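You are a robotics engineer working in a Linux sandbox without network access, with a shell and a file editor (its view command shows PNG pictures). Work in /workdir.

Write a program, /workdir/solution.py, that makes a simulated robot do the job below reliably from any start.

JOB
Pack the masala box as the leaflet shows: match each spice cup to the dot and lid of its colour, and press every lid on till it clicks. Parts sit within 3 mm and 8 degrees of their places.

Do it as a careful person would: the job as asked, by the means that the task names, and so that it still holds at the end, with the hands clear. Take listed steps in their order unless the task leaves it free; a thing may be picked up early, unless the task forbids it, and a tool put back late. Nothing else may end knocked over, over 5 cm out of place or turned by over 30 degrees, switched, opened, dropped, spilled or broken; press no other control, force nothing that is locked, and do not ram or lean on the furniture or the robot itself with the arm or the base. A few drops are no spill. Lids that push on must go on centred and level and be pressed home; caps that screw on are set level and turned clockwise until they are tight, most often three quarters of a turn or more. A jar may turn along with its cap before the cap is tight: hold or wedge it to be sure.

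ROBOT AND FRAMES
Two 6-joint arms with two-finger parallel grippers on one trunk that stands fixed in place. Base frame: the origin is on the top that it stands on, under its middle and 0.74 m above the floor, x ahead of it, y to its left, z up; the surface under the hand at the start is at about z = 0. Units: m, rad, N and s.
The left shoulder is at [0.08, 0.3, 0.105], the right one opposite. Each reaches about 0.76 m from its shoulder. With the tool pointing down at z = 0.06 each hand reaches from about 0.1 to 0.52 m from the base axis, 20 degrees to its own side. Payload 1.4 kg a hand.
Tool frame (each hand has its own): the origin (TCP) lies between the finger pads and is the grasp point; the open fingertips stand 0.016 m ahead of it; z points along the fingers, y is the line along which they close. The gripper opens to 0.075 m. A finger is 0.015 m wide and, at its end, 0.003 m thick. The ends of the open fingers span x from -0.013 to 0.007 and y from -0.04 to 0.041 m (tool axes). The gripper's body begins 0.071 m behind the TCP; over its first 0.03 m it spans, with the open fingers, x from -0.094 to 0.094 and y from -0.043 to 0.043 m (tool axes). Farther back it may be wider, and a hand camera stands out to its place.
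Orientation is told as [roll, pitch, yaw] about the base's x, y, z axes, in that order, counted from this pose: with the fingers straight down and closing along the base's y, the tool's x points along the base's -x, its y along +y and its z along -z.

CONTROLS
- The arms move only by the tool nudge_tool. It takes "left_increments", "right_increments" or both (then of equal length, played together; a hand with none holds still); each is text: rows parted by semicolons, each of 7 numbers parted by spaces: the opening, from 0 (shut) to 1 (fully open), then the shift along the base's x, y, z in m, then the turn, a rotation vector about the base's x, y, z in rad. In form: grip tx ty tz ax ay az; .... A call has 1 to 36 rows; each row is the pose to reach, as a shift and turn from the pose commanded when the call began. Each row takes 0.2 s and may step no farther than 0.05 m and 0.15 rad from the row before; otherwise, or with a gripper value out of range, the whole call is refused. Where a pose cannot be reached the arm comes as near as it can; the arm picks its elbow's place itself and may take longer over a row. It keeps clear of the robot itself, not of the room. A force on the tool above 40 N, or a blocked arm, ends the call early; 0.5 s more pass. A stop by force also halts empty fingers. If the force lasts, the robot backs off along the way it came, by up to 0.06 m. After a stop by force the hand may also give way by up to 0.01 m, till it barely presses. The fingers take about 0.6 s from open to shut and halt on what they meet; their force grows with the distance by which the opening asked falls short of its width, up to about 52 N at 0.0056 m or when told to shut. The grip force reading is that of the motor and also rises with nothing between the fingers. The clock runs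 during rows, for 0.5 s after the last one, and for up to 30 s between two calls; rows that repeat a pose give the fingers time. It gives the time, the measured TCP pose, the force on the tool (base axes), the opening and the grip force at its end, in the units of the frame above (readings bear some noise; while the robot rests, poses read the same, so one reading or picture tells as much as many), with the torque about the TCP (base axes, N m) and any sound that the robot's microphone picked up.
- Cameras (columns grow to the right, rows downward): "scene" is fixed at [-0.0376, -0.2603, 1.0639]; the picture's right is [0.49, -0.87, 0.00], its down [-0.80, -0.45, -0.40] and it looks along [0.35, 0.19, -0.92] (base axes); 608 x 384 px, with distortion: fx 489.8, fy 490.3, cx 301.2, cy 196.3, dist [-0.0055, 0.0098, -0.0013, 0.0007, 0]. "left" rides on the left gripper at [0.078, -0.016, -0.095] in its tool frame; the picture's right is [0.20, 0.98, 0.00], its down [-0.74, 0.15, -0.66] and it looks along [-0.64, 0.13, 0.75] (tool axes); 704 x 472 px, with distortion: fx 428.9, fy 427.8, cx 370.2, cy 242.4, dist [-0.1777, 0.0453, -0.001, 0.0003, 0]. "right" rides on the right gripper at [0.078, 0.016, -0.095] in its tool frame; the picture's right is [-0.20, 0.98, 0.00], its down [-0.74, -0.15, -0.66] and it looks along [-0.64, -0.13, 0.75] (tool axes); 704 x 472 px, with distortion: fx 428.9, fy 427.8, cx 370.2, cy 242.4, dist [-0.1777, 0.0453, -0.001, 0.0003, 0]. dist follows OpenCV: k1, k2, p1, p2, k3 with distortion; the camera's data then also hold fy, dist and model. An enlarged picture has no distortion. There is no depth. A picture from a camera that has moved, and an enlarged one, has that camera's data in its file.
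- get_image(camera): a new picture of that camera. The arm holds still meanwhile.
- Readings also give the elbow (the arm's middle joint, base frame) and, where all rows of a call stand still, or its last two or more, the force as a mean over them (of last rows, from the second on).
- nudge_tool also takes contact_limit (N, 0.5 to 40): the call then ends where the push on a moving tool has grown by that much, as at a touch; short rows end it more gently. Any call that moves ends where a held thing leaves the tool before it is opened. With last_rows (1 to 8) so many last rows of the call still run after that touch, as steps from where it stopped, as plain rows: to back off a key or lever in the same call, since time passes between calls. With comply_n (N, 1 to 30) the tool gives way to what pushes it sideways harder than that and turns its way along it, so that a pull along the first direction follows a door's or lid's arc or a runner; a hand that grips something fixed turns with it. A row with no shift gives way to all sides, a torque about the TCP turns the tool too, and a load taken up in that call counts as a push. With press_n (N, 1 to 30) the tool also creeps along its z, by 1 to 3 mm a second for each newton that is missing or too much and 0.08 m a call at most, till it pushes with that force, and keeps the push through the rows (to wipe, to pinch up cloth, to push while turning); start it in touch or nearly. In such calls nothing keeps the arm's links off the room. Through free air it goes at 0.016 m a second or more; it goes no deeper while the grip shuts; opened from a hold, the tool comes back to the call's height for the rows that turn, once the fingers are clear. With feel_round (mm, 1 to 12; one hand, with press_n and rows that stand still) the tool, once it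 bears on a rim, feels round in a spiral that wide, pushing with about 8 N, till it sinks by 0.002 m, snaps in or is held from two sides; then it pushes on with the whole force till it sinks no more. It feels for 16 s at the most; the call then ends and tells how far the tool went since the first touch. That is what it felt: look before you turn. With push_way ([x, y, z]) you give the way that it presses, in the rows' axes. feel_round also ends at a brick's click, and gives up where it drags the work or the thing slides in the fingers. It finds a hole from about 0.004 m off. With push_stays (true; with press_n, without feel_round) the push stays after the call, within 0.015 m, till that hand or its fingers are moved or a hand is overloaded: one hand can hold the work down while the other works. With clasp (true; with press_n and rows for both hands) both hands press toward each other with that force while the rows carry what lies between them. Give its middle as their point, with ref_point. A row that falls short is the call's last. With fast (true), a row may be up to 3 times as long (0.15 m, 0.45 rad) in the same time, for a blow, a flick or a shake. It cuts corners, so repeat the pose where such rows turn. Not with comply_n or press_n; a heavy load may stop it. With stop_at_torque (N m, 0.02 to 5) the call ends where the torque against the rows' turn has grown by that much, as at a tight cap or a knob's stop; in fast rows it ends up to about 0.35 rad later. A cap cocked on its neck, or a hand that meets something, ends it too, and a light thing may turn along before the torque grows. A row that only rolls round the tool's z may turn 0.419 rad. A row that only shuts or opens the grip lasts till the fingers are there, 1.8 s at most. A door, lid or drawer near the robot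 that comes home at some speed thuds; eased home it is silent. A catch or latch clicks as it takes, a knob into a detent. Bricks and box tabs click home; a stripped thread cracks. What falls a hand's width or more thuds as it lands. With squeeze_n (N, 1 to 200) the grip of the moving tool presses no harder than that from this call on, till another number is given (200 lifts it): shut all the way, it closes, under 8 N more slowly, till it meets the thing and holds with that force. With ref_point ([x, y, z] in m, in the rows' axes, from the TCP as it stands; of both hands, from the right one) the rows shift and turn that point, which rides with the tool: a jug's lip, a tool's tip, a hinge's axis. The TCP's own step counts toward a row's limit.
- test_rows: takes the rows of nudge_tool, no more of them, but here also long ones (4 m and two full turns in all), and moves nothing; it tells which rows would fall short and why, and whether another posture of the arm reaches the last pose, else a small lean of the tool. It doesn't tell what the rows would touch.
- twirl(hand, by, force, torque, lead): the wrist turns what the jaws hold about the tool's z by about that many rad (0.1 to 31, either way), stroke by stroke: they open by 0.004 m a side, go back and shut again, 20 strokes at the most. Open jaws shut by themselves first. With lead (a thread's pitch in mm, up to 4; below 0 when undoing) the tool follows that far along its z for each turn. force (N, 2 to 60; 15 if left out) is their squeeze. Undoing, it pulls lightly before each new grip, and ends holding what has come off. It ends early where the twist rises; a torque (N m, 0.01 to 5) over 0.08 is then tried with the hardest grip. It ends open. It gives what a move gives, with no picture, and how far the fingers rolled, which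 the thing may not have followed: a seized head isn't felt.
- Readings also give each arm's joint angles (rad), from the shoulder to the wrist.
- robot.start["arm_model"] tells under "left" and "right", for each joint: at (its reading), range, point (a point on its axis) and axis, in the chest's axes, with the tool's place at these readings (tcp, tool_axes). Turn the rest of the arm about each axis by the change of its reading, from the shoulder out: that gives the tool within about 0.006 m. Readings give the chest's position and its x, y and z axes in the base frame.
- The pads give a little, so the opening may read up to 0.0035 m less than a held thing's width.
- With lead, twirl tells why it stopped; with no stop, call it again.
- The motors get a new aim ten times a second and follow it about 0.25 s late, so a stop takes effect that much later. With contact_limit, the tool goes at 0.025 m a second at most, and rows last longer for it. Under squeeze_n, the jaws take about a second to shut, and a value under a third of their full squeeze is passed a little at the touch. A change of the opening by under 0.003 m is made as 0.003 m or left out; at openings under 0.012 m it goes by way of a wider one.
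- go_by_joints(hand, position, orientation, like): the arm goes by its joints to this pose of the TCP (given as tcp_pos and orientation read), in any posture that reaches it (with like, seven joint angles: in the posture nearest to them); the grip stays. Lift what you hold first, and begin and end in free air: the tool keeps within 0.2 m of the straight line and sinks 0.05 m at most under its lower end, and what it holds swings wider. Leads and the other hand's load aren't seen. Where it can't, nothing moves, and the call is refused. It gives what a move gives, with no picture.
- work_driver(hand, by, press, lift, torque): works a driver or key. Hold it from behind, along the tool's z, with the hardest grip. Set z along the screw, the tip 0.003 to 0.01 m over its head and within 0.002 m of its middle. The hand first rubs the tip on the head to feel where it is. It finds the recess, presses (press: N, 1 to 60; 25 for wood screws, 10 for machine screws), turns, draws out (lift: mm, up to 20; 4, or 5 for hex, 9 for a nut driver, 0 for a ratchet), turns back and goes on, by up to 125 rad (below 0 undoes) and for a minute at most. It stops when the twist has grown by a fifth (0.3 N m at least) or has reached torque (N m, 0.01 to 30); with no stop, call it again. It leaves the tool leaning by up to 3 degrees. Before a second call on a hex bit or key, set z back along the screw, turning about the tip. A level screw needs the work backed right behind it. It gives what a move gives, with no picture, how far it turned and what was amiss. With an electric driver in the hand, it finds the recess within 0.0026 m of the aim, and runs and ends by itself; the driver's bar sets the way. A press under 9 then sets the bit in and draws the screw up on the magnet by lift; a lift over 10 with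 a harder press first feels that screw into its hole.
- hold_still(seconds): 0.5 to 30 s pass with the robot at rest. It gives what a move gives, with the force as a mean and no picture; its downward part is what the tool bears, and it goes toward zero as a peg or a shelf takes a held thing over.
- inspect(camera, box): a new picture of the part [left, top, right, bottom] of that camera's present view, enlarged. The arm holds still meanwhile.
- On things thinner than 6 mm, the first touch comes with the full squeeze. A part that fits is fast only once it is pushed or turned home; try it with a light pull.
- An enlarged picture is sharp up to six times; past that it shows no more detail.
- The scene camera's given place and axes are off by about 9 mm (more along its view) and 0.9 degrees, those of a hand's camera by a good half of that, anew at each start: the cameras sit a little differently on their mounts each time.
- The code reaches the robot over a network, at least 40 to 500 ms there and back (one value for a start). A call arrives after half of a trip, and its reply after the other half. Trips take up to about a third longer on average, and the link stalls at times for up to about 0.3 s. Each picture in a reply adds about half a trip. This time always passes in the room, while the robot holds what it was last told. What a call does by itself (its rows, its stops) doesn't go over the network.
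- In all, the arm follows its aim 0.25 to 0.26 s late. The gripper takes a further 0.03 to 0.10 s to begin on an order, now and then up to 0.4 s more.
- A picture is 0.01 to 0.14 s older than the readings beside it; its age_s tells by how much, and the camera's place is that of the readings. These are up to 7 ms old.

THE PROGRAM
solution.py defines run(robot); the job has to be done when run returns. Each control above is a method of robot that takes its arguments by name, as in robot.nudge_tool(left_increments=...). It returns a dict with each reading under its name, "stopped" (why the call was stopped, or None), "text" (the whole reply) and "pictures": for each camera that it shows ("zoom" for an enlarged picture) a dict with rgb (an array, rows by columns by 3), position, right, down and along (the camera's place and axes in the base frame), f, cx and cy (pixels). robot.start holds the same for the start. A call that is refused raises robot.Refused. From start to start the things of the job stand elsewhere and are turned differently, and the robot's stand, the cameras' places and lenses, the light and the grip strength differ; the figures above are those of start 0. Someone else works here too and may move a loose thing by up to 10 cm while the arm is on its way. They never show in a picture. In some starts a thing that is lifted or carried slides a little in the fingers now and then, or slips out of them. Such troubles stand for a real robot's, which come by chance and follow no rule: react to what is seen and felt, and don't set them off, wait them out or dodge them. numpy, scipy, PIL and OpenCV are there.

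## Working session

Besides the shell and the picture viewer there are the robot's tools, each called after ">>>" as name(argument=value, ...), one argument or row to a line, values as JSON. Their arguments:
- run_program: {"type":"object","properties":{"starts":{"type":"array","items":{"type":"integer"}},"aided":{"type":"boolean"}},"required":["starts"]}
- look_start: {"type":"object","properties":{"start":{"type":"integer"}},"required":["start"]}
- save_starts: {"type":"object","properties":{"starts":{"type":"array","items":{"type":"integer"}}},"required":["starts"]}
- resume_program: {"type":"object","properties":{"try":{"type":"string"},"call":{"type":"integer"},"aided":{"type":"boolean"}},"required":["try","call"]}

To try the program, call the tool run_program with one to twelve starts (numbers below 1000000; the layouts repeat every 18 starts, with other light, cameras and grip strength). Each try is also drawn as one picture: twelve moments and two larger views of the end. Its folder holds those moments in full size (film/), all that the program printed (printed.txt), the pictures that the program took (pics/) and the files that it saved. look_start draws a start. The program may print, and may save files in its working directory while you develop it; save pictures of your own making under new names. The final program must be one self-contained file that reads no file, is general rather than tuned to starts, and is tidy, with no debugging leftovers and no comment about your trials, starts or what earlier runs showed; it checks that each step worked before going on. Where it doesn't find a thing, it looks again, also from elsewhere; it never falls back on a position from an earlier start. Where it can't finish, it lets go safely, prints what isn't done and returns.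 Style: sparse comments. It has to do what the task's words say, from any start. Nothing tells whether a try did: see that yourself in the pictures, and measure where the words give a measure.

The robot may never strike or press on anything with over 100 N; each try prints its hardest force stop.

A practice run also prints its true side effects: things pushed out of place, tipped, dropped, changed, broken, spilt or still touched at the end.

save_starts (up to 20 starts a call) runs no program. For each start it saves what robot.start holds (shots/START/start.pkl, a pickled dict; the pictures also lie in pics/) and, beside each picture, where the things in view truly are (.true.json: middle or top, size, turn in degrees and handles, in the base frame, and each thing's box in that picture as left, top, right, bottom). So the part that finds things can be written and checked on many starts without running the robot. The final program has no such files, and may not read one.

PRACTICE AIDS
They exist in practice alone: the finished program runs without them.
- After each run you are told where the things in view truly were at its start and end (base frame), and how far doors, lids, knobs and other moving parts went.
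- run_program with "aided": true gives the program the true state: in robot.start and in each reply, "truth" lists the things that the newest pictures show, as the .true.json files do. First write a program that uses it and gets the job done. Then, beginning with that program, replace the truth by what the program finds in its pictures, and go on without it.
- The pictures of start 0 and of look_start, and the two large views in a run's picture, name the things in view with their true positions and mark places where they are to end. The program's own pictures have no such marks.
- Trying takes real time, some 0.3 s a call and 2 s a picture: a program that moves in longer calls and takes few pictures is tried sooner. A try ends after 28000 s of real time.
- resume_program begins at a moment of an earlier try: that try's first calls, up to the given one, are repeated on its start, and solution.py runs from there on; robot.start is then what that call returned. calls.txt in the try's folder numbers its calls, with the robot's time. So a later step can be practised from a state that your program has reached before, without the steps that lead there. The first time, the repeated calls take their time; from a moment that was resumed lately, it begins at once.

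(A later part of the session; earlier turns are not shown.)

```bash
cd /workdir; cat src/d_view.py src/e_find.py
```

```text
# ---------------------------------------------------------------- pictures

def sample(img, px):
    px = np.asarray(px, np.float32)
    flat = px.reshape(-1, 2)
    rows = np.resize(flat, (-(-len(flat) // 256), 256, 2))
    out = cv2.remap(img, rows, None, cv2.INTER_LINEAR, borderMode=cv2.BORDER_REPLICATE)
    return out.reshape(-1, *img.shape[2:])[:len(flat)].reshape(*px.shape[:-1], *img.shape[2:])


def tones(rgb):
    """Log brightness and two log colour ratios."""
    g = np.log(cv2.GaussianBlur(rgb.astype(np.float32), (0, 0), 0.7) + 20)
    return np.dstack([g.mean(2), 1.3 * (g[..., 0] - g[..., 1]), 1.3 * (g[..., 1] - g[..., 2])])


class View:
    def __init__(self, picture):
        self.rgb = np.ascontiguousarray(picture['rgb'])
        u, _, vt = np.linalg.svd(np.array([picture['right'], picture['down'], picture['along']], float).T)
        self.T = pose(u @ vt, picture['position'])
        self.f = np.array([picture['f'], picture.get('fy', picture['f'])], float)
        self.c = np.array([picture['cx'], picture['cy']], float)
        self.dist = np.zeros(5) if picture.get('dist') is None else np.array(picture['dist'], float)
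        self.size = np.array(self.rgb.shape[1::-1])
        self.tones = tones(self.rgb)
        self.light = cv2.GaussianBlur((self.rgb.astype(np.float32) / 255) ** 2, (0, 0), 0.5)
        self.hand_mask = np.zeros(self.rgb.shape[:2], np.float32)
        self.mount = self.joints = self.width = self.odds = None

    @property
    def eye(self):
        return self.T[:3, 3]

    def pixels(self, pts):
        z = np.maximum(pts[..., 2], 1e-3)
        x, y = pts[..., 0] / z, pts[..., 1] / z
        k1, k2, p1, p2, k3 = self.dist
        r2 = np.minimum(x * x + y * y, 2.0)
        g = 1 + r2 * (k1 + r2 * (k2 + r2 * k3))
        u = x * g + 2 * p1 * x * y + p2 * (r2 + 2 * x * x)
        v = y * g + 2 * p2 * x * y + p1 * (r2 + 2 * y * y)
        return np.clip(np.stack([u, v], -1) * self.f + self.c, -5000, 5000)

    def project(self, pts):
        return self.pixels(apply(inv(self.T), pts))

    def level(self, p, z):
        """The point at height z that shows where p does."""
        return self.eye + (p - self.eye) * (z - self.eye[2]) / (p[2] - self.eye[2])

    def mask_fingers(self, mount, width):
        self.mount, mask = mount, np.zeros_like(self.hand_mask)
        for s in (1, -1):
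            ring = np.array([[[x, s * (width / 2 + t), z] for x in (FINGER_FRONT, back) for t in (0, thick)]
                             for z, back, thick in FINGER])
            for piece in np.concatenate([ring[:-1], ring[1:]], 1):
                px = self.pixels(apply(inv(mount), piece)).round().astype(np.int32)
                cv2.fillConvexPoly(mask, cv2.convexHull(px), 1.0)
        self.hand_mask = cv2.dilate(mask, np.ones((7, 7)))
        self.hand_mask[int(self.pixels(apply(inv(mount), [FINGER_FRONT, 0, -0.058]))[1]):] = 1

    def sees(self, pts):
        px = self.project(pts)
        ok = (px > 4).all(-1) & (px < self.size - 5).all(-1)
        if self.mount is not None:
            before = apply(self.mount @ inv(self.T), pts)[..., 0] > FINGER_FRONT + 0.001
            ok &= before | (sample(self.hand_mask, px) < 0.5)
        return ok


def profiles(img, px, normal, s, breadth=1.5):
    line = px[:, None] + normal[:, None] * s[:, None]
    side = breadth * normal[:, None, ::-1] * [1, -1]
    return sample(img, np.stack([line - side, line, line + side])).mean(0)


def find_edges(view, px, normal, sigma, colour=None, soft=0.12):
    """Distance along each normal to the likeliest edge, and its weight; colour (index or -1) lies inside."""
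    step = 0.5 if sigma < 2 else 1.0
    reach, k = np.ceil(2.5 * sigma) + 3, int(round(1 / step))
    s = np.arange(-reach, reach + 0.01, step)
    tone = profiles(view.tones, px, normal, s, 2.5)
    e = norm(tone[:, 2 * k:] - tone[:, :-2 * k])
    s, peak = s[k + 1:-k - 1], e[:, 1:-1]
    gain = peak / (peak + soft) * (peak >= e[:, :-2]) * (peak > e[:, 2:])
    for index in set(() if colour is None else colour) - {-1}:
        m = colour == index
        inner, outer = (profiles(view.odds[index], px[m], normal[m], s + d) for d in (-2.5, 2.5))
        gain[m] *= 0.15 + 0.85 * np.sqrt(inner) * (1 - 0.6 * outer)
    best = np.argmax(gain * np.exp(-0.5 * (s / sigma) ** 2), 1)
    gap, weight = s[best], gain[np.arange(len(px)), best]
    # Blur acts on linear light, so only there does an edge lie where it is steepest.
    s = np.arange(-3, 3.01, 0.5)
    middle = s[1:] - 0.25
    window = np.exp(-0.5 * (middle / 1.3) ** 2)
    for _ in range(3 if sigma < 2 else 1):
        slope = np.diff(profiles(view.light, px + normal * gap[:, None], normal, s), axis=1)
        way = (slope * window[:, None]).sum(1, keepdims=True)
        mass = np.maximum((slope * way).sum(-1), 0) * window
        gap = gap + np.clip(1.5 * (mass @ middle) / (mass.sum(1) + 1e-15), -0.5, 0.5)
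    return gap, weight


def edge_map(view, blur):
    g = norm(np.dstack([cv2.Sobel(view.tones, -1, 1, 0), cv2.Sobel(view.tones, -1, 0, 1)])) / 4
    return cv2.GaussianBlur(g / (g + 0.2), (0, 0), blur)


def find_mount(hand, views):
    """The camera's place on the hand, from the outline of the open fingers."""
    front = [(FINGER_FRONT, t, z) for z, t in [(-0.032, 0.0162), (-0.022, 0.0119), (-0.012, 0.0077), (-0.006, 0.0063),
                                               (0.0, 0.0053), (0.008, 0.0038), (0.0155, 0.0025), (0.016, -0.0002)]]
    back = [(x, 0.0326 * (0.016 - z) - 0.0002, z) for z, x in [(0.016, -0.0038), (0.013, -0.007), (0.006, -0.0143),
                                                               (0.0, -0.0198), (-0.012, -0.0292), (-0.022, -0.0372)]]
    line = np.array(front + back) + [0, OPEN / 2, 0]
    start, run = (np.vstack([a, a * [1, -1, 1]]) for a in (line[:-1], np.diff(line, axis=0)))
    pts = np.vstack([start + u * run for u in (0.1, 0.3, 0.5, 0.7, 0.9)])
    along = np.tile(unit(run), (5, 1))

    def image(x, p):
        return views[0].pixels(apply(inv(moved(MOUNT[hand], x)), p))

    offsets = grid(*[np.arange(-0.015, 0.0151, 0.001)] * 3)
    edges = sum(edge_map(v, 1.5) for v in views)
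    x = np.r_[0, 0, 0, offsets[sample(edges, image(np.zeros(6), pts[::3] - offsets[:, None])).mean(1).argmax()]]
    for sigma in (4, 3, 2, 1.5, 1.5):
        px = image(x, pts)
        normal = unit((image(x, pts + 1e-4 * along) - px)[:, ::-1] * [1, -1])
        found = np.array([find_edges(v, px, normal, sigma, soft=0.5) for v in views])

        def misfit(y):
            gap = (((image(y, pts) - px) * normal).sum(1) - found[:, 0]) * found[:, 1]
            return np.r_[gap.ravel(), 50 * y[:3]]

        x = least_squares(misfit, x, loss='cauchy', f_scale=sigma / 6, x_scale=0.001).x
    return moved(MOUNT[hand], x)


# ---------------------------------------------------------------- finding things

Outline = namedtuple('Outline', 'pts px normal colour trust seen')
Fit = namedtuple('Fit', 'T quality seen proof info', defaults=(0.0, 0.0, 0.0, None))
NOTHING = np.zeros((0, 11))
GREY, WOOD, TABLE = np.array([[0.04, 0.11], [0.24, 0.28], [-0.11, 0.11]])
SURFACES = [(len(PAINTS), BOARD), (len(PAINTS) + 1, 0.0)]


def ramp(x, zero, one):
    return np.clip((x - zero) / (one - zero), 0, 1)


def find_grey(views):
    """A camera's colour cast, from the wood of the board."""
    ratios = np.vstack([v.tones[::4, ::4, 1:].reshape(-1, 2) for v in views])
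    wood = GREY + WOOD
    for width in (0.1, 0.07, 0.05, 0.04):
        w = np.exp(-0.5 * (norm(ratios - wood) / width) ** 2) + 1e-12
        wood = w @ ratios / w.sum()
    return wood - WOOD


def classify(view, grey):
    """Per pixel, the odds of each part colour and of bare board or table."""
    light, ratios = view.tones[..., 0], view.tones[..., 1:] - np.float32(grey)
    strength = np.hypot(ratios[..., 0], ratios[..., 1])
    hue = np.degrees(np.arctan2(ratios[..., 1], ratios[..., 0]))

    def vivid(middle, width, weak, full):
        return ramp(abs((hue - middle + 180) % 360 - 180), width + 6, width - 6) * ramp(strength, weak, full)

    def near(centre, radius):
        return ramp(np.hypot(ratios[..., 0] - centre[0], ratios[..., 1] - centre[1]), 1.3 * radius, 0.7 * radius)

    bare = [near(WOOD, 0.11), near(TABLE, 0.08)]
    ground = np.maximum(*bare) * (1 - view.hand_mask)
    sums = cv2.resize(np.dstack([ground * light, ground]), None, fx=0.125, fy=0.125, interpolation=cv2.INTER_AREA)
    sums = cv2.GaussianBlur(sums, (0, 0), 6) + 0.1 * sums.mean((0, 1)) + 1e-4 * np.array([np.median(light), 1])
    light = light - cv2.resize(sums[..., 0] / sums[..., 1], tuple(view.size))
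    ground = ground * ramp(light, -0.7, -0.45)
    plain = ramp(strength, 0.4, 0.27) * (1 - ground)
    odds = {'yellow': vivid(83, 15, 0.3, 0.55), 'orange': vivid(50, 17, 0.45, 0.62), 'red': vivid(4, 22, 0.2, 0.4),
            'green': vivid(132, 32, 0.25, 0.42), 'blue': vivid(235, 45, 0.12, 0.28),
            'teak': vivid(49, 13, 0.4, 0.52) * ramp(strength, 0.95, 0.78),
            'white': plain * ramp(light, -0.35, 0.0), 'black': plain * ramp(light, -0.1, -0.4)}
    view.odds = np.array([odds[c] for c in PAINTS] + [np.minimum(b, ground) for b in bare], np.float32)


def outline(view, shape, T, others=NOTHING, spacing=5.0):
    """A shape's edge points that are in sight, with their pixels, outward normals and inner colours."""
    eye = apply(inv(T), view.eye)
    rows = []
    for ring in shape.rings:
        centre = np.array([*ring.centre, ring.z])
        to_eye = eye - centre
        density = view.f[0] / max(norm(to_eye), 0.05) / spacing
        a = np.linspace(0, 2 * np.pi, int(np.clip(6.3 * ring.radius * density, 12, 240)), endpoint=False)
        if ring.form == 'flanks':
            off = norm(to_eye[:2])
            count = int(ring.height * density * off / norm(to_eye)) if off > ring.radius else 0
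            turn = np.arccos(min(1.0, ring.radius / max(off, 1e-9)))
            out = np.repeat([rz(s * turn) @ unit(to_eye * [1, 1, 0]) for s in (1, -1)], count, 0)
            rise = np.tile(np.linspace(0, ring.height, count + 2)[1:-1], 2)
            pts, along = centre + ring.radius * out + rise[:, None] * UP, UP + 0 * out
        elif ring.form == 'oval':
            out, size = np.c_[0 * a, np.cos(a), np.sin(a)], np.array([0, ring.radius, ring.height])
            pts, along = centre + size * out, unit(size * np.cross([1, 0, 0], out))
        else:
            out = np.c_[np.cos(a), np.sin(a), 0 * a]
            if ring.form in ('near', 'far'):
                out = out[(out @ to_eye > ring.radius) == (ring.form == 'near')]
            pts, along, out = centre + ring.radius * out, np.cross(UP, out), -out if ring.form == 'hole' else out
        colour = -1 if ring.colour is None else PAINTS.index(ring.colour)
        rows.append((pts, along, out, np.full(len(pts), colour), np.full(len(pts), ring.trust)))
    pts, along, out, colour, trust = (np.concatenate(column) for column in zip(*rows))
    pts, along, out = apply(T, pts), along @ T[:3, :3].T, out @ T[:3, :3].T
    own = ~hidden(pts, view.eye, solids(shape, T), -0.0012)
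    ok = own & view.sees(pts) & ~hidden(pts, view.eye, others, 0.001)
    pts, px = pts[ok], view.project(pts[ok])
    normal = unit((view.project(pts + 1e-4 * along[ok]) - px)[:, ::-1] * [1, -1])
    normal *= np.sign(((view.project(pts + 1e-4 * out[ok]) - px) * normal).sum(1))[:, None]
    return Outline(pts, px, normal, colour[ok], trust[ok], ok.sum() / max(own.sum(), 1))


def fit(view, shape, T, turn, slide, sigmas=(4, 3, 2, 1.5, 1.2), others=NOTHING, axes=np.eye(3)):
    """Fits a shape's edges; turn (rad) and slide (m) say how far it may be from T, about and along these axes."""
    prior = np.kron(np.eye(2), axes) / np.r_[np.broadcast_to(turn, 3), np.broadcast_to(slide, 3)]
    expected, prior = T, prior @ prior.T
    for sigma in sigmas:
        line = outline(view, shape, T, others)
        if len(line.pts) < 12:
            return Fit(T)
        gap, weight = find_edges(view, line.px, line.normal, sigma, line.colour)
        G = ((view.project(line.pts + 1e-5 * np.eye(3)[:, None]) - line.px) * line.normal).sum(-1).T / 1e-5
        J, x, off = np.c_[np.cross(line.pts - T[:3, 3], G), G], np.zeros(6), between(expected, T)
        for _ in range(5):
            w = line.trust * weight / (1 + ((gap - J @ x) / (0.5 * sigma)) ** 2) / sigma ** 2
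            info = J.T @ (J * w[:, None])
            x = np.linalg.solve(info + prior, J.T @ (w * gap) - prior @ off)
        T = moved(T, x)
    support = weight * np.exp(-((gap - J @ x) / (1.5 / line.trust ** 0.25)) ** 2)
    proof = (support - 0.3).sum() * norm(T[:3, 3] - view.eye) / view.f[0] / 0.03
    return Fit(T, float(np.average(support, weights=line.trust)), line.seen, float(proof), info)


def slide_match(view, shape, T, reach, others=NOTHING):
    """Slides a shape across the picture, at its own height, to where its colours and edges fit best."""
    line = outline(view, shape, T, others, 8.0)
    if len(line.pts) < 10:
        return 0.0, T
    mid, step = line.pts.mean(0), max(0.002, reach / 10)
    moves = grid(*[np.arange(-reach, reach + 1e-6, step)] * 2, [0])
    px = line.px + (view.project(mid + moves) - view.project(mid))[:, None]
    across = line.normal * max(1.5, 0.7 * step * view.f[0] / norm(mid - view.eye))
    change = norm(sample(view.tones, px + across) - sample(view.tones, px - across))
    score = change / (change + 0.3)
    for index in set(line.colour) - {-1}:
        m = line.colour == index
        inner, outer = (sample(view.odds[index], px[:, m] + s * 1.5 * across[m]) for s in (-1, 1))
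        score[:, m] = 0.5 * score[:, m] * (1 + inner) + 0.5 * (inner - outer)
    score = np.average(score, 1, np.sqrt(line.trust))
    return float(score.max()), shift(*moves[score.argmax()]) @ T


def match_small(view, shape, p, others, guess=None):
    """The best pose of a cup or lid that shows near p, standing or leaning."""
    half = shift(0, 0, shape.drums[0].top / 2)

    def refine(T):
        return fit(view, shape, T, 0.15, (0.01, 0.01, 0.003), others=others)

    def merit(f):
        return f.proof - 0.1 * tilt(f.T) if f.seen else -9

    leans = [np.eye(3)] + [rot(0.37 * np.array([np.cos(a), np.sin(a), 0])) for a in np.arange(8) * np.pi / 4]
    tries = [slide_match(view, shape, pose(R, p) @ inv(half), 0.025, others) for R in leans]
    tries = tries[:1] + sorted(tries[1:], key=lambda t: -t[0])[:2]
    if guess is not None:
        tries.append(slide_match(view, shape, guess, 0.006, others))
    best = max([refine(T) for score, T in tries if score > 0.3], key=merit, default=Fit(shift(*p)))
    if best.quality > 0.3:
        nod = unit(np.cross(UP, p - view.eye))
        again = [moved(best.T @ half, np.r_[a * nod, 0, 0, 0]) @ inv(half) for a in (-0.16, 0.16)]
        best = max([best] + [refine(slide_match(view, shape, T, 0.004, others)[1]) for T in again], key=merit)
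    return best


def top_view(view, maps, low, high, z, step):
    """Maps laid onto a level plane, with the plane's points; zero where out of sight."""
    xs, ys = np.arange(low[0], high[0], step), np.arange(low[1], high[1], step)
    pts = grid(xs, ys, [z]).reshape(len(xs), len(ys), 3)
    px, ok = view.project(pts), view.sees(pts)
    return [sample(m, px) * ok for m in maps], pts


def spots(view, colour, low, high):
    """Places where a colour gathers over about a cup's width."""
    (flat,), pts = top_view(view, [view.odds[COLOURS.index(colour)]], low, high, 0.027, 0.004)
    blob = cv2.GaussianBlur(flat, (0, 0), 4.5) - 0.8 * cv2.GaussianBlur(flat, (0, 0), 12)
    peaks = (blob == cv2.dilate(blob, np.ones((9, 9)))) & (blob > 0.12)
    return pts[peaks][np.argsort(-blob[peaks])][:6]


def find_box(view, low, high, packed=()):
    """How many of the seats' colours show in their pattern, and the box's pose."""
    step, vivid = 0.004, [c for c in COLOURS if c != 'white']
    maps = {}
    for colour in vivid:
        z = BOARD + (0.04 if ('cup', colour) in packed else 0.004)
        (flat,), pts = top_view(view, [view.odds[PAINTS.index(colour)]], low - 0.07, high + 0.07, z, step)
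        maps[colour] = np.minimum(cv2.GaussianBlur(flat, (0, 0), 2.5) - 0.5 * cv2.GaussianBlur(flat, (0, 0), 8), 0.6)
    best = (0.0, np.eye(4))
    for yaw in np.radians(np.arange(0, 360, 6)):
        score = 0
        for colour in vivid:
            dx, dy, _ = rz(yaw) @ SEATS[colour] / step
            score = score + cv2.warpAffine(maps[colour], np.float32([[1, 0, -dy], [0, 1, -dx]]), flat.shape[::-1])
        if score.max() / 0.6 > best[0]:
            best = (score.max() / 0.6, pose(rz(yaw), [*pts.reshape(-1, 3)[score.argmax(), :2], BOARD]))
    return best


def disc(radius, step, inner=0.0):
    n = int(radius / step) + 1
    r = norm(grid(*[np.arange(-n, n + 1)] * 2)).reshape(2 * n + 1, -1) * step
    kernel = ((r <= radius) & (r >= inner)).astype(np.float32)
    return kernel / kernel.sum()


def cover_spots(view, low, high):
    """Places with a black knob in the middle of a bright band."""
    step, white, black = 0.004, view.odds[PAINTS.index('white')], view.odds[PAINTS.index('black')]
    (band,), pts = top_view(view, [white], low - 0.1, high + 0.1, BOARD + 0.035, step)
    (knob,), _ = top_view(view, [black], low - 0.1, high + 0.1, BOARD + 0.047, step)
    score = (cv2.filter2D(band, -1, disc(0.101, step, 0.088)) - 0.5 * cv2.filter2D(band, -1, disc(0.125, step, 0.11))
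             + 0.3 * (cv2.filter2D(knob, -1, disc(0.014, step)) - cv2.filter2D(knob, -1, disc(0.045, step, 0.03))))
    peaks = (score == cv2.dilate(score, np.ones((9, 9)))) & (score > 0.25)
    return pts[peaks][np.argsort(-score[peaks])][:3]


def match_cover(view, p, others=NOTHING):
    shape, half = shape_of('cover'), shift(0, 0, 0.035)
    leans = [np.eye(3)] + [rot(0.1 * np.array([np.cos(a), np.sin(a), 0])) for a in np.arange(6) * np.pi / 3]
    tries = [slide_match(view, shape, pose(R, [p[0], p[1], BOARD + 0.035 - k * 0.003]) @ inv(half), 0.016, others)
             for k, R in zip([0] + [1] * 6, leans)]
    fits = [fit(view, shape, T, 0.05, (0.01, 0.01, 0.003), (5, 4, 3, 2, 1.5, 1.2), others)
            for _, T in sorted(tries, key=lambda t: -t[0])[:3]]
    return max(fits, key=lambda f: f.proof)


def spoon_spots(view, low, high):
    """Places where the spoon's wood shows along a thin upright."""
    teak = view.odds[PAINTS.index('teak')]
    score = 0
    for z, width in ((0.011, 3.0), (0.035, 1.2), (0.05, 1.2), (0.08, 3.0)):
        (flat,), pts = top_view(view, [teak], low, high, BOARD + z, 0.002)
        score = score + cv2.GaussianBlur(flat, (0, 0), width) - cv2.GaussianBlur(flat, (0, 0), 4 * width)
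    peaks = (score == cv2.dilate(score, np.ones((15, 15)))) & (score > 0.4)
    return pts[peaks][np.argsort(-score[peaks])][:4]


def match_spoon(view, p, others=NOTHING):
    """The spoon in its stub, with x across its bowl; it faces the robot unless it is plainly turned."""
    spoon, stub = shape_of('spoon'), shape_of('stub')

    def refine(yaw):
        T = slide_match(view, joined(spoon, stub), pose(rz(yaw), [p[0], p[1], BOARD]), 0.012, others)[1]
        T = fit(view, joined(spoon, stub), T, (0.01, 0.01, 0.002), (0.01, 0.01, 0.001), (3, 2, 1.5, 1.2), others).T
        return fit(view, spoon, T, 1e-4, 1e-5, (1.2,), np.vstack([others, solids(stub, T)]))

    fits = [refine(yaw) for yaw in np.radians([0, 30, -30, 60, -60, 90])]
    return max(fits, key=lambda f: f.proof + 0.1 * (f is fits[0]))


def match_held(view, shape, tool, T, slide, others=NOTHING):
    """A part between the pads, where it may have swung about the line of the grip, or slid by about that much."""
    pivot = shift(*apply(inv(T) @ tool, PAD))
    shape = joined(Shape([], []), shape, -pivot[:3, 3])

    def refine(start, sigmas):
        return fit(view, shape, start, (0.02, 0.2, 0.02), (0.006, 0.001, slide), sigmas, others, tool[:3, :3])

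    best = refine(T @ pivot, (6, 4, 3, 2, 1.5, 1.2))
    if best.quality < 0.5:
        ways = grid(np.arange(-0.6, 0.61, 0.1), np.arange(-0.008, 0.0081, 0.004), np.arange(-0.006, 0.0151, 0.003))
        tries = [moved(T @ pivot, np.r_[a * tool[:3, 1], tool[:3, :3] @ [x, 0, z]]) for a, x, z in ways]
        scores = [slide_match(view, shape, start, 0, others)[0] for start in tries]
        fits = [best] + [refine(tries[k], (5, 4, 3, 2, 1.5, 1.2)) for k in np.argsort(scores)[-4:]]
        best = max(fits, key=lambda f: f.proof + 0.05 * (f is best))
    return best._replace(T=best.T @ inv(pivot))


def match(view, name, p, others, guess=None):
    if name[1]:
        return match_small(view, shape_of(*name), p, others, guess)
    return match_cover(view, p, others) if name[0] == 'cover' else match_spoon(view, p, others)
```

```bash
cd /workdir; cat src/f_space.py src/g_world.py src/h_arm.py
```

```text
# ---------------------------------------------------------------- room to move

def hull(hand, width):
    """Balls (x, y, z, radius) that fill the hand."""
    balls = [[0.083, -0.016 * SIDE[hand], -0.11, 0.02], [0.045, 0, -0.11, 0.02], [-0.044, 0, -0.17, 0.045]]
    balls += [[x, y, -0.094, 0.023] for x in (-0.075, -0.035, 0.005) for y in (-0.023, 0.023)]
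    for z in (0.0147, 0.011, 0.007, 0.002, -0.004, -0.012, -0.022, -0.034, -0.048, -0.06):
        back, thick = (np.interp(-z, -FINGER[:, 0], FINGER[:, k]) for k in (1, 2))
        balls += [[x, s * (width + thick) / 2, z, thick / 2] for s in (1, -1)
                  for x in np.linspace(back + thick / 2, FINGER_FRONT - thick / 2, 5)]
    return np.array(balls)


def skin(kind, T):
    """Points (as balls) on the rim and underside of a part."""
    a = np.linspace(0, 2 * np.pi, 30, endpoint=False)
    out = np.c_[np.cos(a), np.sin(a), 0 * a]
    body = shape_of(kind).drums[0]
    pts = [k * body.radius * out for k in (0.3, 0.55, 0.8, 1)] + [body.radius * out + body.top * UP]
    return np.pad(apply(T, np.vstack(pts)), ((0, 0), (0, 1)))


def slab(top):
    return np.array([[0, 0, 0, 0, 0, 1, 2.0, -1, top, 0, 1]])


def fixtures(box):
    """The table, the robot's own feet and pole, and the leaflet that leans behind the box."""
    posts = [[x, y, 0, 0, 0, 1, r, 0, top, 0, 1] for x, y, r, top in
             [(0.06, 0.3, 0.06, 0.165), (0.06, -0.3, 0.06, 0.165), (0, 0, 0.035, 1.0), (0, 0, 0.07, 0.03)]]
    leaflet = [box[0, 3] + 0.183, box[1, 3], 0.135, *unit([1, 0, -0.52]), 0.24, 0, 0.02, 0, 1]
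    return np.vstack([slab(0.005), posts, leaflet])


def clearance(balls, T, S):
    """For each pose of the balls, their least distance from the solids."""
    centre = T[..., :3, 3].reshape(-1, 3)
    S = np.vstack([slab(-0.5), S[norm(S[:, None, :2] - centre[:, :2]).min(1) - S[:, 6] < 0.2]])
    pts = balls[:, :3] @ T[..., :3, :3].swapaxes(-1, -2) + T[..., None, :3, 3]
    z = pts @ S[:, 3:6].T - (S[:, :3] * S[:, 3:6]).sum(1)
    square = (pts ** 2).sum(-1)[..., None] - 2 * pts @ S[:, :3].T + (S[:, :3] ** 2).sum(1)
    side = np.sqrt(np.maximum(square - z * z, 0)) - S[:, 6]
    side = np.where((S[:, 9] > 0) & (S[:, 6] > 0.05), abs(side + 0.001) - 0.001, side)
    end = np.maximum(S[:, 7] - z, z - S[:, 8])
    gap = np.where((side > 0) & (end > 0), np.hypot(side, end), np.maximum(side, end))
    return (gap.min(-1) - balls[:, 3]).min(-1)


def to_polar(hand, T):
    """The wrist's reach and bearing, the tool's height, and its yaw (from that bearing), pitch and roll."""
    R = T[:3, :3] @ DOWN
    w = T[:3, 3] - R @ HAND - [0.06, 0.3 * SIDE[hand], 0]
    bearing = np.arctan2(w[1], w[0])
    return np.r_[norm(w[:2]), bearing, T[2, 3], Rotation.from_matrix(rz(-bearing) @ R).as_euler('ZYX')]


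def from_polar(hand, c):
    R = rz(c[1] + c[3]) @ ry(c[4]) @ rx(c[5])
    xy = rz(c[1])[:2, 0] * c[0] + (R @ HAND)[:2] + [0.06, 0.3 * SIDE[hand]]
    return pose(R @ DOWN, [*xy, c[2]])


def sweep(hand, a, b, step):
    """Poses from polar a (left out) to polar b, no more than step apart."""
    probe = [from_polar(hand, c) for c in np.linspace(a, b, 7)]
    moves = np.array([between(A, B) for A, B in zip(probe, probe[1:])])
    count = int(np.ceil(6 * max(norm(moves[:, 3:]).max() / step, norm(moves[:, :3]).max() / 0.11, 0.01)))
    return [from_polar(hand, c) for c in np.linspace(a, b, count + 1)[1:]]


def line(A, B, step, turn=0.11):
    x = between(A, B)
    count = int(np.ceil(max(norm(x[3:]) / step, norm(x[:3]) / turn, 0.01)))
    return [moved(A, x * k / count) for k in range(1, count + 1)]


def route(model, balls, A, B, S, margin):
    """Polar corners of the lowest way up from A, across and down to B, and by how much it falls short of the margin."""
    hand, a, b = model.hand, to_polar(model.hand, A), to_polar(model.hand, B)
    crowd = np.vstack([S, slab(BOARD + 0.04)])

    def raised(c, level):
        tries = [[c[0] + out, c[1], max(level, c[2]), *c[3:]] for out in sorted(np.arange(-28, 13) * 0.005, key=abs)]
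        T = np.array([from_polar(hand, t) for t in tries])
        ok = (model.ease(T) > min(0.04, model.ease(from_polar(hand, c)) - 1e-6))
        return np.array(tries[np.argmax(ok * 2 + (clearance(balls, T, S[S[:, 8] > 0.15]) > margin))])

    def shortfall(start, end, solid, need):
        T = np.array([from_polar(hand, start)] + sweep(hand, start, end, 0.012))
        return max(need - clearance(balls, T, solid).min(), 0.0) + (model.ease(T[1:]).min() < 0)

    need_a, need_b = np.minimum(clearance(balls, np.array([A, B]), S) - 0.002, 0.01)
    best = (None, np.inf)
    for level in np.arange(min(a[2], b[2]), 0.24, 0.008):
        way = [a, raised(a, level), raised(b, level), b]
        short = shortfall(*way[:2], S, need_a) + shortfall(*way[1:3], crowd, margin) + shortfall(*way[2:], S, need_b)
        if short < best[1] - 0.001 or short == 0:
            best = (way, short)
        if short == 0:
            break
    return best


# ---------------------------------------------------------------- what is known of the table

PARTS = [(kind, colour) for kind in ('cup', 'lid') for colour in COLOURS] + [('cover', None), ('spoon', None)]
MIDDLE = {'cup': 0.018, 'lid': 0.0046, 'cover': 0.035, 'spoon': 0.05}
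Sighting = namedtuple('Sighting', 'name T proof sharpness')


def body_of(name):
    return joined(shape_of('spoon'), shape_of('stub')) if name[0] == 'spoon' else shape_of(*name)


def middle_of(name, T):
    return apply(T, MIDDLE[name[0]] * UP)


def overlap(a, b):
    reach = [shape_of(s.name[0]).drums[0].radius for s in (a, b)]
    return norm((middle_of(a.name, a.T) - middle_of(b.name, b.T))[:2]) < max(reach) + 0.2 * min(reach)


class World:
    def __init__(self, box):
        self.box = box
        self.fixed = fixtures(box)
        self.low, self.high = box[:2, 3] - [0.35, 0.55], box[:2, 3] + [0.2, 0.55]
        self.surveyed = False
        self.packed = set()
        self.sightings = []
        self.loose, self.last_seen = {}, {}
        self.cells = grid(*[np.arange(a, b, 0.005) for a, b in zip(self.low, self.high)])
        self.ground = 0.0

    def solids(self, without=None):
        loose = [solids(body_of(name), T) for name, T in self.loose.items() if name != without]
        inside = [solids(shape_of(*name), self.goal(name)) for name in self.packed if name != without]
        return np.vstack([self.fixed, solids(shape_of('box'), self.box), *loose, *inside])

    def obstacles(self, without=None):
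        return np.vstack([self.solids(without), slab(0.005 if self.surveyed else TALLEST)])

    def goal(self, name):
        return self.box @ shift(*place_of(name))

    def leads(self, view, wanted):
        """Names and places that are worth a fit in this picture; the wanted part may also lie in or on the box."""
        area = (self.low, self.high)
        found = [((kind, c), p) for c in COLOURS for p in spots(view, c, *area) for kind in ('cup', 'lid')]
        found += [(('cover', None), p) for p in cover_spots(view, *area)]
        found += [(('spoon', None), np.r_[p[:2], BOARD + MIDDLE['spoon']]) for p in spoon_spots(view, *area)]
        for name, p in found:
            for foot in (0, 0.008, 0.04) if name == wanted else (0,):
                q = view.level(p, BOARD + foot + MIDDLE[name[0]])
                if name not in self.packed and (norm(q[:2] - self.box[:2, 3]) < 0.11) == (foot > 0):
                    yield name, q

    def observe(self, view, reach, wanted=None):
        """Fits the loose parts within reach of a camera and updates the sightings; returns the wanted part's fit."""
        def in_range(p):
            return norm(p - view.eye) < reach and view.sees(p[None])[0] and not hidden(p[None], view.eye, self.fixed, 0)

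        old = [s for s in self.sightings if in_range(middle_of(s.name, s.T))]
        tasks = [(s.name, middle_of(s.name, s.T), s) for s in old]
        for name, p in self.leads(view, wanted):
            if in_range(p) and not any(name == other and norm(p - q) < 0.02 for other, q, _ in tasks):
                tasks.append((name, p, None))
        self.sightings = [s for s in self.sightings if not any(s is o for o in old)]
        S, fits = self.solids(), []
        for name, p, before in tasks:
            others = S[norm(S[:, :2] - p[:2]) > (0.07 if name[0] == 'cover' else 0.035)]
            f = match(view, name, p, others, before and before.T)
            new = Sighting(name, f.T, f.proof, f.proof / norm(p - view.eye) ** 2)
            good = f.quality > (0.3 if name[0] == 'spoon' else 0.42) and f.seen > 0.35
            if good and name == wanted:
                fits.append(f)
            if before and good and overlap(new, before):
                faded = before._replace(sharpness=0.7 * before.sharpness)
                sharper = max(new, faded, key=lambda s: s.sharpness)
                self.sightings.append(sharper._replace(proof=0.7 * before.proof + new.proof))
                continue
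            if good:
                self.sightings.append(new)
            if before and outline(view, body_of(name), before.T, others).seen < 0.7:
                self.sightings.append(before)
        self.resolve()
        self.map_ground(view)
        fits = [f for f in fits if wanted in self.loose and norm((f.T - self.loose[wanted])[:3, 3]) < 0.02]
        return max(fits, key=lambda f: f.proof, default=None)

    def resolve(self):
        """Of sightings that exclude each other, the best proven one counts."""
        chosen = []
        for s in sorted(self.sightings, key=lambda s: -s.proof):
            if s.name not in self.packed and not any(s.name == c.name or overlap(s, c) for c in chosen):
                chosen.append(s)
        self.loose = {s.name: s.T for s in chosen}
        self.last_seen.update({name: T[:3, 3] for name, T in self.loose.items()})

    def forget(self, name):
        gone = Sighting(name, self.loose[name], 0, 0) if name in self.loose else None
        self.sightings = [s for s in self.sightings if s.name != name and not (gone and overlap(s, gone))]
        self.resolve()

    def expect(self, name, T):
        self.forget(name)
        self.sightings.append(Sighting(name, T, 1.0, 0.0))
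        self.resolve()

    def map_ground(self, view):
        """Notes where the bare board and the bare table show."""
        maps = [top_view(view, [view.odds[k]], self.low, self.high, z, 0.005)[0][0] for k, z in SURFACES]
        self.ground = np.maximum(self.ground, maps)

    def still_free(self, view, spot, name, others):
        """Whether a part's spot looks bare; if not, it is struck off the map."""
        radius = shape_of(*name).drums[0].radius
        pts = spot[:3, 3] + radius * np.array([p for p in grid(*[np.linspace(-1, 1, 13)] * 2, [0]) if norm(p) <= 1])
        pts = pts[view.sees(pts) & ~hidden(pts, view.eye, np.vstack([self.solids(), others]), 0.004)]
        if len(pts) < 10 or sample(view.odds[len(PAINTS):].max(0), view.project(pts)).mean() > 0.6:
            return True
        self.ground[:, (norm(self.cells - spot[:2, 3]) < radius).reshape(self.ground.shape[1:])] = 0
        return False

    def free_spots(self, name):
        """Level places where a part can stand with room around it."""
        radius, S = shape_of(name[0]).drums[0].radius, self.solids(name)
        S = S[(S[:, 8] > 0.006) & (S[:, 5] > 0.5)]
        room = (norm(self.cells[:, None] - S[:, :2]) - S[:, 6]).min(1) - radius
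        found = []
        for seen, (_, z) in zip(self.ground, SURFACES):
            ok = (cv2.filter2D(seen, -1, disc(radius + 0.012, 0.005)).ravel() > 0.9) & (room > 0.012)
            found.append(np.c_[self.cells[ok], np.full(ok.sum(), z), room[ok]])
        return np.vstack(found)


# ---------------------------------------------------------------- moving an arm

class Mishap(Exception):
    """A step went wrong in a way that a fresh look may mend."""


Load = namedtuple('Load', 'name T')
ROWS = 18


class Link:
    """The robot, with its latest readings."""

    def __init__(self, robot):
        self.robot, self.reply, self.clicks = robot, robot.start, 0

    def act(self, control, **arguments):
        try:
            self.reply = getattr(self.robot, control)(**arguments)
        except self.robot.Refused as refusal:
            raise Mishap('a move was refused (%s)' % refusal) from refusal
        self.clicks += any(row.startswith('heard') and ('snap' in row or 'click' in row)
                           for row in self.reply['text'].splitlines())
        return self.reply

    def picture(self, camera):
        return self.robot.get_image(camera=camera)['pictures'][camera]


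class Arm:
    def __init__(self, link, hand):
        self.link, self.hand = link, hand
        self.model, self.mount, self.grey = Model(hand), MOUNT[hand], GREY
        self.opening, self.load = OPEN, None
        # The reading that the present command stands for; the rows of a call count from it.
        self.aim = self.reading

    @property
    def reading(self):
        return read_pose(self.link.reply, self.hand)

    @property
    def joints(self):
        return ik(self.hand, self.reading)

    @property
    def T(self):
        return self.model.tool(self.joints)

    @property
    def width(self):
        return self.link.reply[self.hand + '_width']

    @property
    def lean(self):
        axis = self.load.T[:3, 2]
        return np.array([np.arctan2(-axis[0], -axis[2]), np.arcsin(axis[1])])

    def held(self):
        return solids(shape_of(*self.load.name), self.T @ self.load.T) if self.load else NOTHING

    def balls(self):
        if self.load is None:
            return hull(self.hand, self.opening)
        return np.vstack([hull(self.hand, self.width), skin(self.load.name[0], self.load.T)])

    def aims(self, poses):
        """The readings at which the tool is truly in these poses."""
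        aims = [fk(self.hand, self.model.joints(T)) for T in poses]
        if not np.isfinite(aims).all():
            raise Mishap('a pose is out of reach')
        return aims

    def rows(self, aims):
        moves = [between(self.aim, T) for A, B in zip([self.aim] + aims, aims) for T in line(A, B, 0.048, 0.125)]
        text = '; '.join(' '.join('%.5f' % v for v in (self.opening / OPEN, *x[3:], *x[:3])) for x in moves)
        return {self.hand + '_increments': text}

    def reaches(self, poses):
        return 'fall short' not in self.link.robot.test_rows(**self.rows(self.aims(poses)))['text']

    def send(self, aims, **options):
        """Plays rows and returns why they stopped, if they did. Half of a small miss is put down to chance."""
        stopped = self.link.act('nudge_tool', **self.rows(aims), **options)['stopped']
        miss = between(aims[-1], self.reading)
        self.aim = moved(aims[-1], miss if stopped or norm(miss[3:]) > 0.004 else miss / 2)
        if self.load and not self.holds():
            raise Mishap('it slipped out of the fingers')
        return stopped

    def follow(self, poses):
        for first in range(0, len(poses), ROWS):
            stopped = self.send(self.aims(poses[first:first + ROWS]))
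            if stopped:
                raise Mishap('the hand was %s' % stopped)

    def press(self, force):
        """Pushes straight down, then takes most of the push off again."""
        if not self.send([self.aim] * 12, press_n=force, push_way=[0, 0, -1]):
            self.send([lifted(self.aim, 0.006), lifted(self.aim, 0.012)])

    def lower(self, T, force):
        """Goes down to a pose until something is felt, and returns the height that is left."""
        self.send(self.aims(line(self.T, T, 0.003)), contact_limit=force)
        return self.T[2, 3] - T[2, 3]

    def holds(self):
        reply, grip = self.link.reply, GRIPS[self.load.name[0]]
        return self.width > 0.4 * grip.width and reply[self.hand + '_grasp_force'] > 3 and 'left the tool' not in reply['text']

    def glide(self, T, step=0.015):
        self.follow(line(self.T, T, step))

    def settle(self, T, point=np.zeros(3), within=0.0007, tries=3):
        """Corrects what friction and sag have left at a point (tool axes), and returns the distance that remains."""
        for tried in range(tries + 1):
            gap = norm(apply(self.T, point) - apply(T, point))
            if tried == tries or gap < within and norm(between(self.T, T)[:3]) < 0.015:
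                return gap
            self.follow([T])

    def travel(self, T, S, margin=0.022, land=True):
        corners, short = route(self.model, self.balls(), self.T, T, S, margin)
        if short > 0.7 * margin:
            raise Mishap('there is no free way')
        poses = []
        for a, b in zip(corners, corners[1:] if land else corners[1:3]):
            if norm(b - a) > 1e-6:
                poses += poses[-1:] + sweep(self.hand, a, b, 0.03 if self.load else 0.04)
        self.follow(poses)

    def grip(self, opening, **options):
        self.opening = opening
        self.send([self.aim] * 2, **options)

    def snap(self):
        view = View(self.link.picture(self.hand))
        view.joints, view.width = self.joints, self.width
        return self.place_view(view)

    def place_view(self, view):
        view.T = self.model.tool(view.joints) @ self.mount
        view.mask_fingers(self.mount, view.width)
        classify(view, self.grey)
        return view

    def viewpoint(self, target, S, distance, slant, turn=0.0, margin=0.025):
        """A free pose that shows the target from about this distance and slant, with the hand turned by about turn."""
        ray = self.mount[:3, :3] @ unit([0, -0.17, 1])
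        ways = grid(np.arange(-1.75, 1.8, 0.25), np.arange(-0.4, 0.65, 0.1), [0.85, 1, 1.15, 1.4, 1.7])
        R = np.array([tool_axes(heading(self.hand, target) + yaw, pitch) for yaw, pitch, _ in ways])
        T = np.tile(np.eye(4), (len(ways), 1, 1))
        T[:, :3, :3], T[:, :3, 3] = R, target - (R @ ray) * distance * ways[:, 2:] - R @ self.mount[:3, 3]
        cost = abs(np.arccos(-(R @ ray)[:, 2]) - slant) + 1.5 * abs(ways[:, 2] - 1) + 0.5 * abs(ways[:, 0] - turn)
        order = [k for k, ease in zip(np.argsort(cost), self.model.ease(T[np.argsort(cost)])) if ease > 0.1]
        return next((T[k] for k in order if clearance(self.balls(), T[k], S) > margin), None)

    def rest_pose(self):
        side = SIDE[self.hand]
        return pose(tool_axes(0.7 * side, 0.15), [0.26, 0.47 * side, 0.17])
```

```bash
cd /workdir; cat src/i_plan.py src/j_scout.py
```

```text
# ---------------------------------------------------------------- choosing grasps

# height: of the pads on the part; approach, release: openings; hover, entry: heights over the part's place;
# slide: how freely a picture may move the part between the pads.
Grip = namedtuple('Grip', 'height width approach release squeeze hover entry slide')
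GRIPS = {'cup': Grip(0.024, 0.052, 0.07, 0.057, 25, 0.046, 0.009, 0.006),
         'lid': Grip(0.0195, 0.014, 0.036, 0.028, 40, 0.014, 0.009, 0.006),
         'cover': Grip(0.046, 0.027, 0.05, 0.045, 200, 0.02, 0.012, 0.006),
         'spoon': Grip(0.078, 0.025, 0.045, 0.042, 20, 0.033, 0.028, 0.00005)}
LEANS = np.radians(grid([-45, -32, -20, -8, 5, 13, 20, 26, 32, 42, 52], [0]))
SPOON_LEANS = np.radians(grid([-8, 2, 12, 22], [-24, -12, 0, 12, 24]))
STANDING = np.radians([-30, 38])
LOOK = shift(0, 0, -0.055)
Plan = namedtuple('Plan', 'cost arm lean yaw spot', defaults=(None,) * 4)


def grasp(kind, yaw, lean):
    """The tool's pose in a part's axes; lean is its pitch and roll."""
    R = rz(yaw) @ rx(lean[1]) @ tool_axes(0, lean[0])
    return pose(R, GRIPS[kind].height * UP - R @ PAD)


def first_lift(kind):
    return 0.032 if kind == 'spoon' else 0.018


def rate(arm, kind, P, S, leans, hover=None, shunned=()):
    """For each lean, the cost and the yaw of the best way to take a part at P, or to lower it there from hover."""
    grip, facing = GRIPS[kind], heading(arm.hand, P[:3, 3]) - np.arctan2(P[1, 0], P[0, 0])
    yaws = np.zeros(1) if kind == 'spoon' else facing + np.radians(np.arange(-110, 111, 10))
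    T = np.array([[P @ grasp(kind, yaw, lean) for yaw in yaws] for lean in leans])
    if hover is None:
        ease = arm.model.ease(np.array([T, lifted(T, first_lift(kind)), T @ LOOK])).min(0)
        checks = [(grip.approach, T), (grip.approach, T @ shift(0, 0, -0.02)), (OPEN, T @ LOOK)]
    else:
        ease = arm.model.ease(np.array([T, lifted(T, max(hover, 0.022))])).min(0)
        checks = [(grip.release, T), (grip.release, lifted(T, 0.015))]
    room, ok = np.full(ease.shape, -1.0), ease > 0.02
    if ok.any():
        room[ok] = np.min([clearance(hull(arm.hand, width), poses[ok], S) for width, poses in checks], 0)
    cost = (3 * ramp(ease, 0.2, 0.02) ** 2 + 4 * ramp(room, 0.01, 0.001) ** 2 + 0.3 * abs(yaws - facing)
            + 2 * norm(leans - [0.25, 0])[:, None])
    for hand, bad in shunned:
        alike = (norm(T[..., :3, 3] - bad[:3, 3]) < 0.02) & ((T[..., :3, :3] * bad[:3, :3]).sum((-1, -2)) > 2.85)
        cost += 3 * alike * (hand == arm.hand)
    cost[room <= 0.001] = np.inf
    return cost.min(1), yaws[cost.argmin(1)]


def rate_place(world, arm, name, leans):
    cost, yaw = rate(arm, name[0], world.goal(name), world.obstacles(name), leans, GRIPS[name[0]].hover)
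    return np.where((leans[:, 0] > -0.25) & (leans[:, 0] < STANDING[1]), cost, np.inf), yaw


def rate_spot(world, arm, name, leans, spot):
    """A steeply held part is set down leaning a little, and rights itself."""
    return rate(arm, name[0], spot, world.obstacles(name), np.clip(leans, *STANDING), 0.02)


def likely_spots(world, name, arms, near, count=6):
    """A few free spots, well apart, that these arms reach easily."""
    free = world.free_spots(name)
    rank = ramp(free[:, 3], 0.05, 0.012) + norm(free[:, :2] - near[:2]) + norm(free[:, :2] - world.box[:2, 3])
    for arm in arms:
        rank += 10 * np.maximum(abs(norm(free[:, :2] - [0.06, 0.3 * SIDE[arm.hand]]) - 0.32) - 0.08, 0)
    for _ in range(min(count, len(free))):
        spot = shift(*free[rank.argmin(), :3])
        rank[norm(free[:, :2] - spot[:2, 3]) < 0.04] += 100
        yield spot


def make_plan(world, arms, name, shunned):
    """The best grasp that takes a part to its place or, failing that, to a spot from which one does."""
    kind, P, S = name[0], world.loose[name], world.obstacles(name)
    leans = SPOON_LEANS if kind == 'spoon' else LEANS
    picks = {arm: rate(arm, kind, P, S, leans, None, shunned) for arm in arms}
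    places = {arm: rate_place(world, arm, name, leans)[0] for arm in arms}

    def best(arm, after, spot=None):
        cost = picks[arm][0] + after
        return Plan(cost.min(), arm, leans[cost.argmin()], picks[arm][1][cost.argmin()], spot)

    plans = [best(arm, places[arm]) for arm in arms]
    giver, taker = min(arms, key=lambda arm: picks[arm][0].min()), min(arms, key=lambda arm: places[arm].min())
    least = picks[giver][0].min() + places[taker].min() + 3
    if kind != 'spoon' and min(plan.cost for plan in plans) > least:
        for near in {giver, taker}:
            for spot in likely_spots(world, name, {giver, near}, P[:3, 3], 4):
                onward = (rate(taker, kind, spot, S, leans)[0] + places[taker]).min()
                plans.append(best(giver, rate_spot(world, giver, name, leans, spot)[0] + min(onward, 12) + 2, spot))
    return min(plans, key=lambda plan: plan.cost)


# ---------------------------------------------------------------- getting to know the table

Shot = namedtuple('Shot', 'arm joints tool fit')
SURVEY = [(-0.17, -0.32), (0.02, -0.3), (-0.17, -0.08), (-0.17, 0.12), (0.02, 0.15), (0.02, 0.35), (-0.17, 0.35)]
ANYWHERE = np.array([[0.15, -0.5], [0.65, 0.5]])


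def on_board(T):
    return pose(rz(np.arctan2(T[1, 0], T[0, 0])), [*T[:2, 3], BOARD])


def spot_box(view, low, high, packed=(), others=NOTHING):
    """The box's fit, searched for over an area."""
    score, T = find_box(view, low, high, packed)
    if score < 2:
        return Fit(T)
    if norm(T[:3, 3] - view.eye) > 0.6:
        return fit(view, box_shape(packed), T, 0.02, (0.01, 0.01, 0.003), (3, 2, 1.5, 1.2), others)
    return fit(view, box_shape(packed), T, 0.1, 0.02, (8, 6, 4, 3, 2, 1.5, 1.2), others)


def calibrate(arms, shots, box):
    """Fits the arms' models and the box's pose to all pictures of the box; returns that pose and the misfit."""
    noise = np.diag(np.repeat([0.001, 0.0004], 3) ** 2)
    weights = [np.linalg.inv(np.linalg.cholesky(np.linalg.inv(s.fit.info + np.eye(6)) + noise)) for s in shots]

    def unpack(x):
        models = {arm: Model(arm.hand, Model.MEAN + Model.SPREAD * y) for arm, y in zip(arms, x[3:].reshape(2, -1))}
        return moved(box, 0.01 * np.r_[0, 0, x[:3], 0]), models

    def misfit(x):
        T, models = unpack(x)
        gaps = [w @ between(s.fit.T, s.tool @ inv(models[s.arm].tool(s.joints)) @ T) for s, w in zip(shots, weights)]
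        return np.r_[np.ravel(gaps), x[3:]]

    result = least_squares(misfit, np.zeros(3 + 2 * len(Model.MEAN)), loss='soft_l1', f_scale=2)
    box, models = unpack(result.x)
    for arm in arms:
        arm.model = models[arm]
    return box, abs(result.fun).max()


class Scout:
    def __init__(self, robot):
        self.link = Link(robot)
        self.arms = [Arm(self.link, hand) for hand in SIDE]
        self.out = set(self.arms)
        self.world = None

    def obstacles(self):
        return self.world.obstacles() if self.world else slab(TALLEST)

    def nearer(self, p):
        return self.arms[int(p[1] < 0)]

    def clear(self, keep=None):
        """Takes the hands, all but one, to their resting places."""
        for arm in self.arms:
            if arm in self.out and arm is not keep:
                arm.travel(arm.rest_pose(), self.obstacles())
        self.out = {keep}

    def look_at(self, arm, target, distance, slant, turn=0.0):
        T = arm.viewpoint(np.asarray(target), self.obstacles(), distance, slant, turn)
        if T is None:
            return None
        self.clear(arm)
        arm.opening = OPEN
        arm.travel(T, self.obstacles())
        return arm.snap()

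    def box_pictures(self):
        if self.world is None:
            yield View(self.link.robot.start['pictures']['scene'])
        self.clear()
        yield View(self.link.picture('scene'))
        for y in (-0.1, 0.1, 0.3, -0.3):
            yield self.look_at(self.nearer([0.4, y]), [0.4, y, BOARD], 0.33, 0.6)

    def search_box(self, packed=()):
        for view in filter(None, self.box_pictures()):
            classify(view, find_grey([view]))
            found = spot_box(view, *ANYWHERE, packed)
            if found.quality > 0.45 and found.seen > 0.6:
                return on_board(found.T)
        raise Mishap('the box is not to be seen')

    def survey(self):
        """Calibrates both hands on the box and takes stock of the parts."""
        for arm in self.arms:
            arm.model = Model(arm.hand)
        self.world = world = World(self.search_box())
        shots, views = [], []
        for arm in sorted(self.arms, key=lambda arm: SIDE[arm.hand] * world.box[1, 3]):
            mine = [self.look_at(arm, world.box[:3, 3], 0.23, 0.6, turn) for turn in (-1.2, 0, 1.2)]
            self.learn(arm, list(filter(None, mine)), shots)
            targets = sorted((world.box[:3, 3] + [dx, dy, 0] for dx, dy in SURVEY), key=lambda p: abs(p[1]))
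            mine += [self.look_at(arm, p, 0.33, 0.45) for p in targets if self.nearer(p) is arm]
            shots = self.learn(arm, list(filter(None, mine)), shots)
            views += [(arm, view) for view in mine if view]
        world.fixed = fixtures(world.box)
        for arm, view in views:
            world.observe(arm.place_view(view), 0.5)
        world.surveyed = True

    def learn(self, arm, views, shots):
        """Calibrates a hand's camera and arm from its pictures, and returns the shots with its own added."""
        arm.mount, arm.grey = find_mount(arm.hand, views), find_grey(views)
        centre = self.world.box[:2, 3]
        fits = [spot_box(arm.place_view(view), centre - 0.08, centre + 0.08) for view in views]
        mine = [Shot(arm, view.joints, view.T @ inv(arm.mount), f) for view, f in zip(views, fits)
                if f.quality > 0.5 and f.seen > 0.5]
        self.world.box, misfit = calibrate(self.arms, shots + mine, self.world.box)
        if len(mine) < 2 or misfit > 6:
            raise Mishap('the pictures of the box do not agree')
        return shots + mine

    def see_box(self, view, others=NOTHING):
        """The box's pose as this picture shows it, or None."""
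        world, shape = self.world, box_shape(self.world.packed)
        others = np.vstack([others, *(solids(body_of(name), T) for name, T in world.loose.items())])

        def better(old, T):
            new = fit(view, shape, T, (0.004, 0.004, 0.012), (0.003, 0.003, 0.0015), others=others)
            return new if new.seen > 0.07 and new.quality > old.quality else old

        found = better(Fit(world.box), world.box)
        if found.quality < 0.42:
            found = better(found, slide_match(view, shape, world.box, 0.02, others)[1])
        if found.quality < 0.33:
            wide = spot_box(view, world.box[:2, 3] - 0.13, world.box[:2, 3] + 0.13, world.packed, others)
            found = better(found, on_board(wide.T))
        for _ in range(2):
            if norm((found.T - world.box)[:2, 3]) > 0.0015:
                found = better(found, on_board(found.T))
        if found.quality < 0.28 or found.quality < 0.5 - found.seen:
            return None
        world.box = on_board(found.T)
        return found.T

    def find_box_again(self):
        for turn in (0, 0.8, -0.8):
            centre = self.world.box[:3, 3]
            view = self.look_at(self.nearer(centre), centre + 0.02 * UP, 0.26, 0.5, turn)
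            if view and self.see_box(view) is not None:
                return view
            if turn > 0:
                self.world.box = self.search_box(self.world.packed)
        raise Mishap('the box is not to be seen')

    def find(self, name):
        """Looks for a part whose place isn't known: where it was last, then all over, from changing sides."""
        world = self.world
        last = [world.last_seen[name]] if name in world.last_seen else []
        everywhere = [world.box[:3, 3] + [dx, dy, 0] for dx, dy in [(0, 0)] + SURVEY]
        everywhere.sort(key=lambda p: norm(p - last[0]) if last else p[1])
        for targets, turn in ((last, 0), (last, 0.8), (last, -0.8), (everywhere, 0.5), (everywhere, -0.5)):
            for p in targets:
                if name in world.loose:
                    return True
                view = self.look_at(self.nearer(p), p, 0.28, 0.45, turn)
                if view:
                    world.observe(view, 0.5, name)
        return name in world.loose
```

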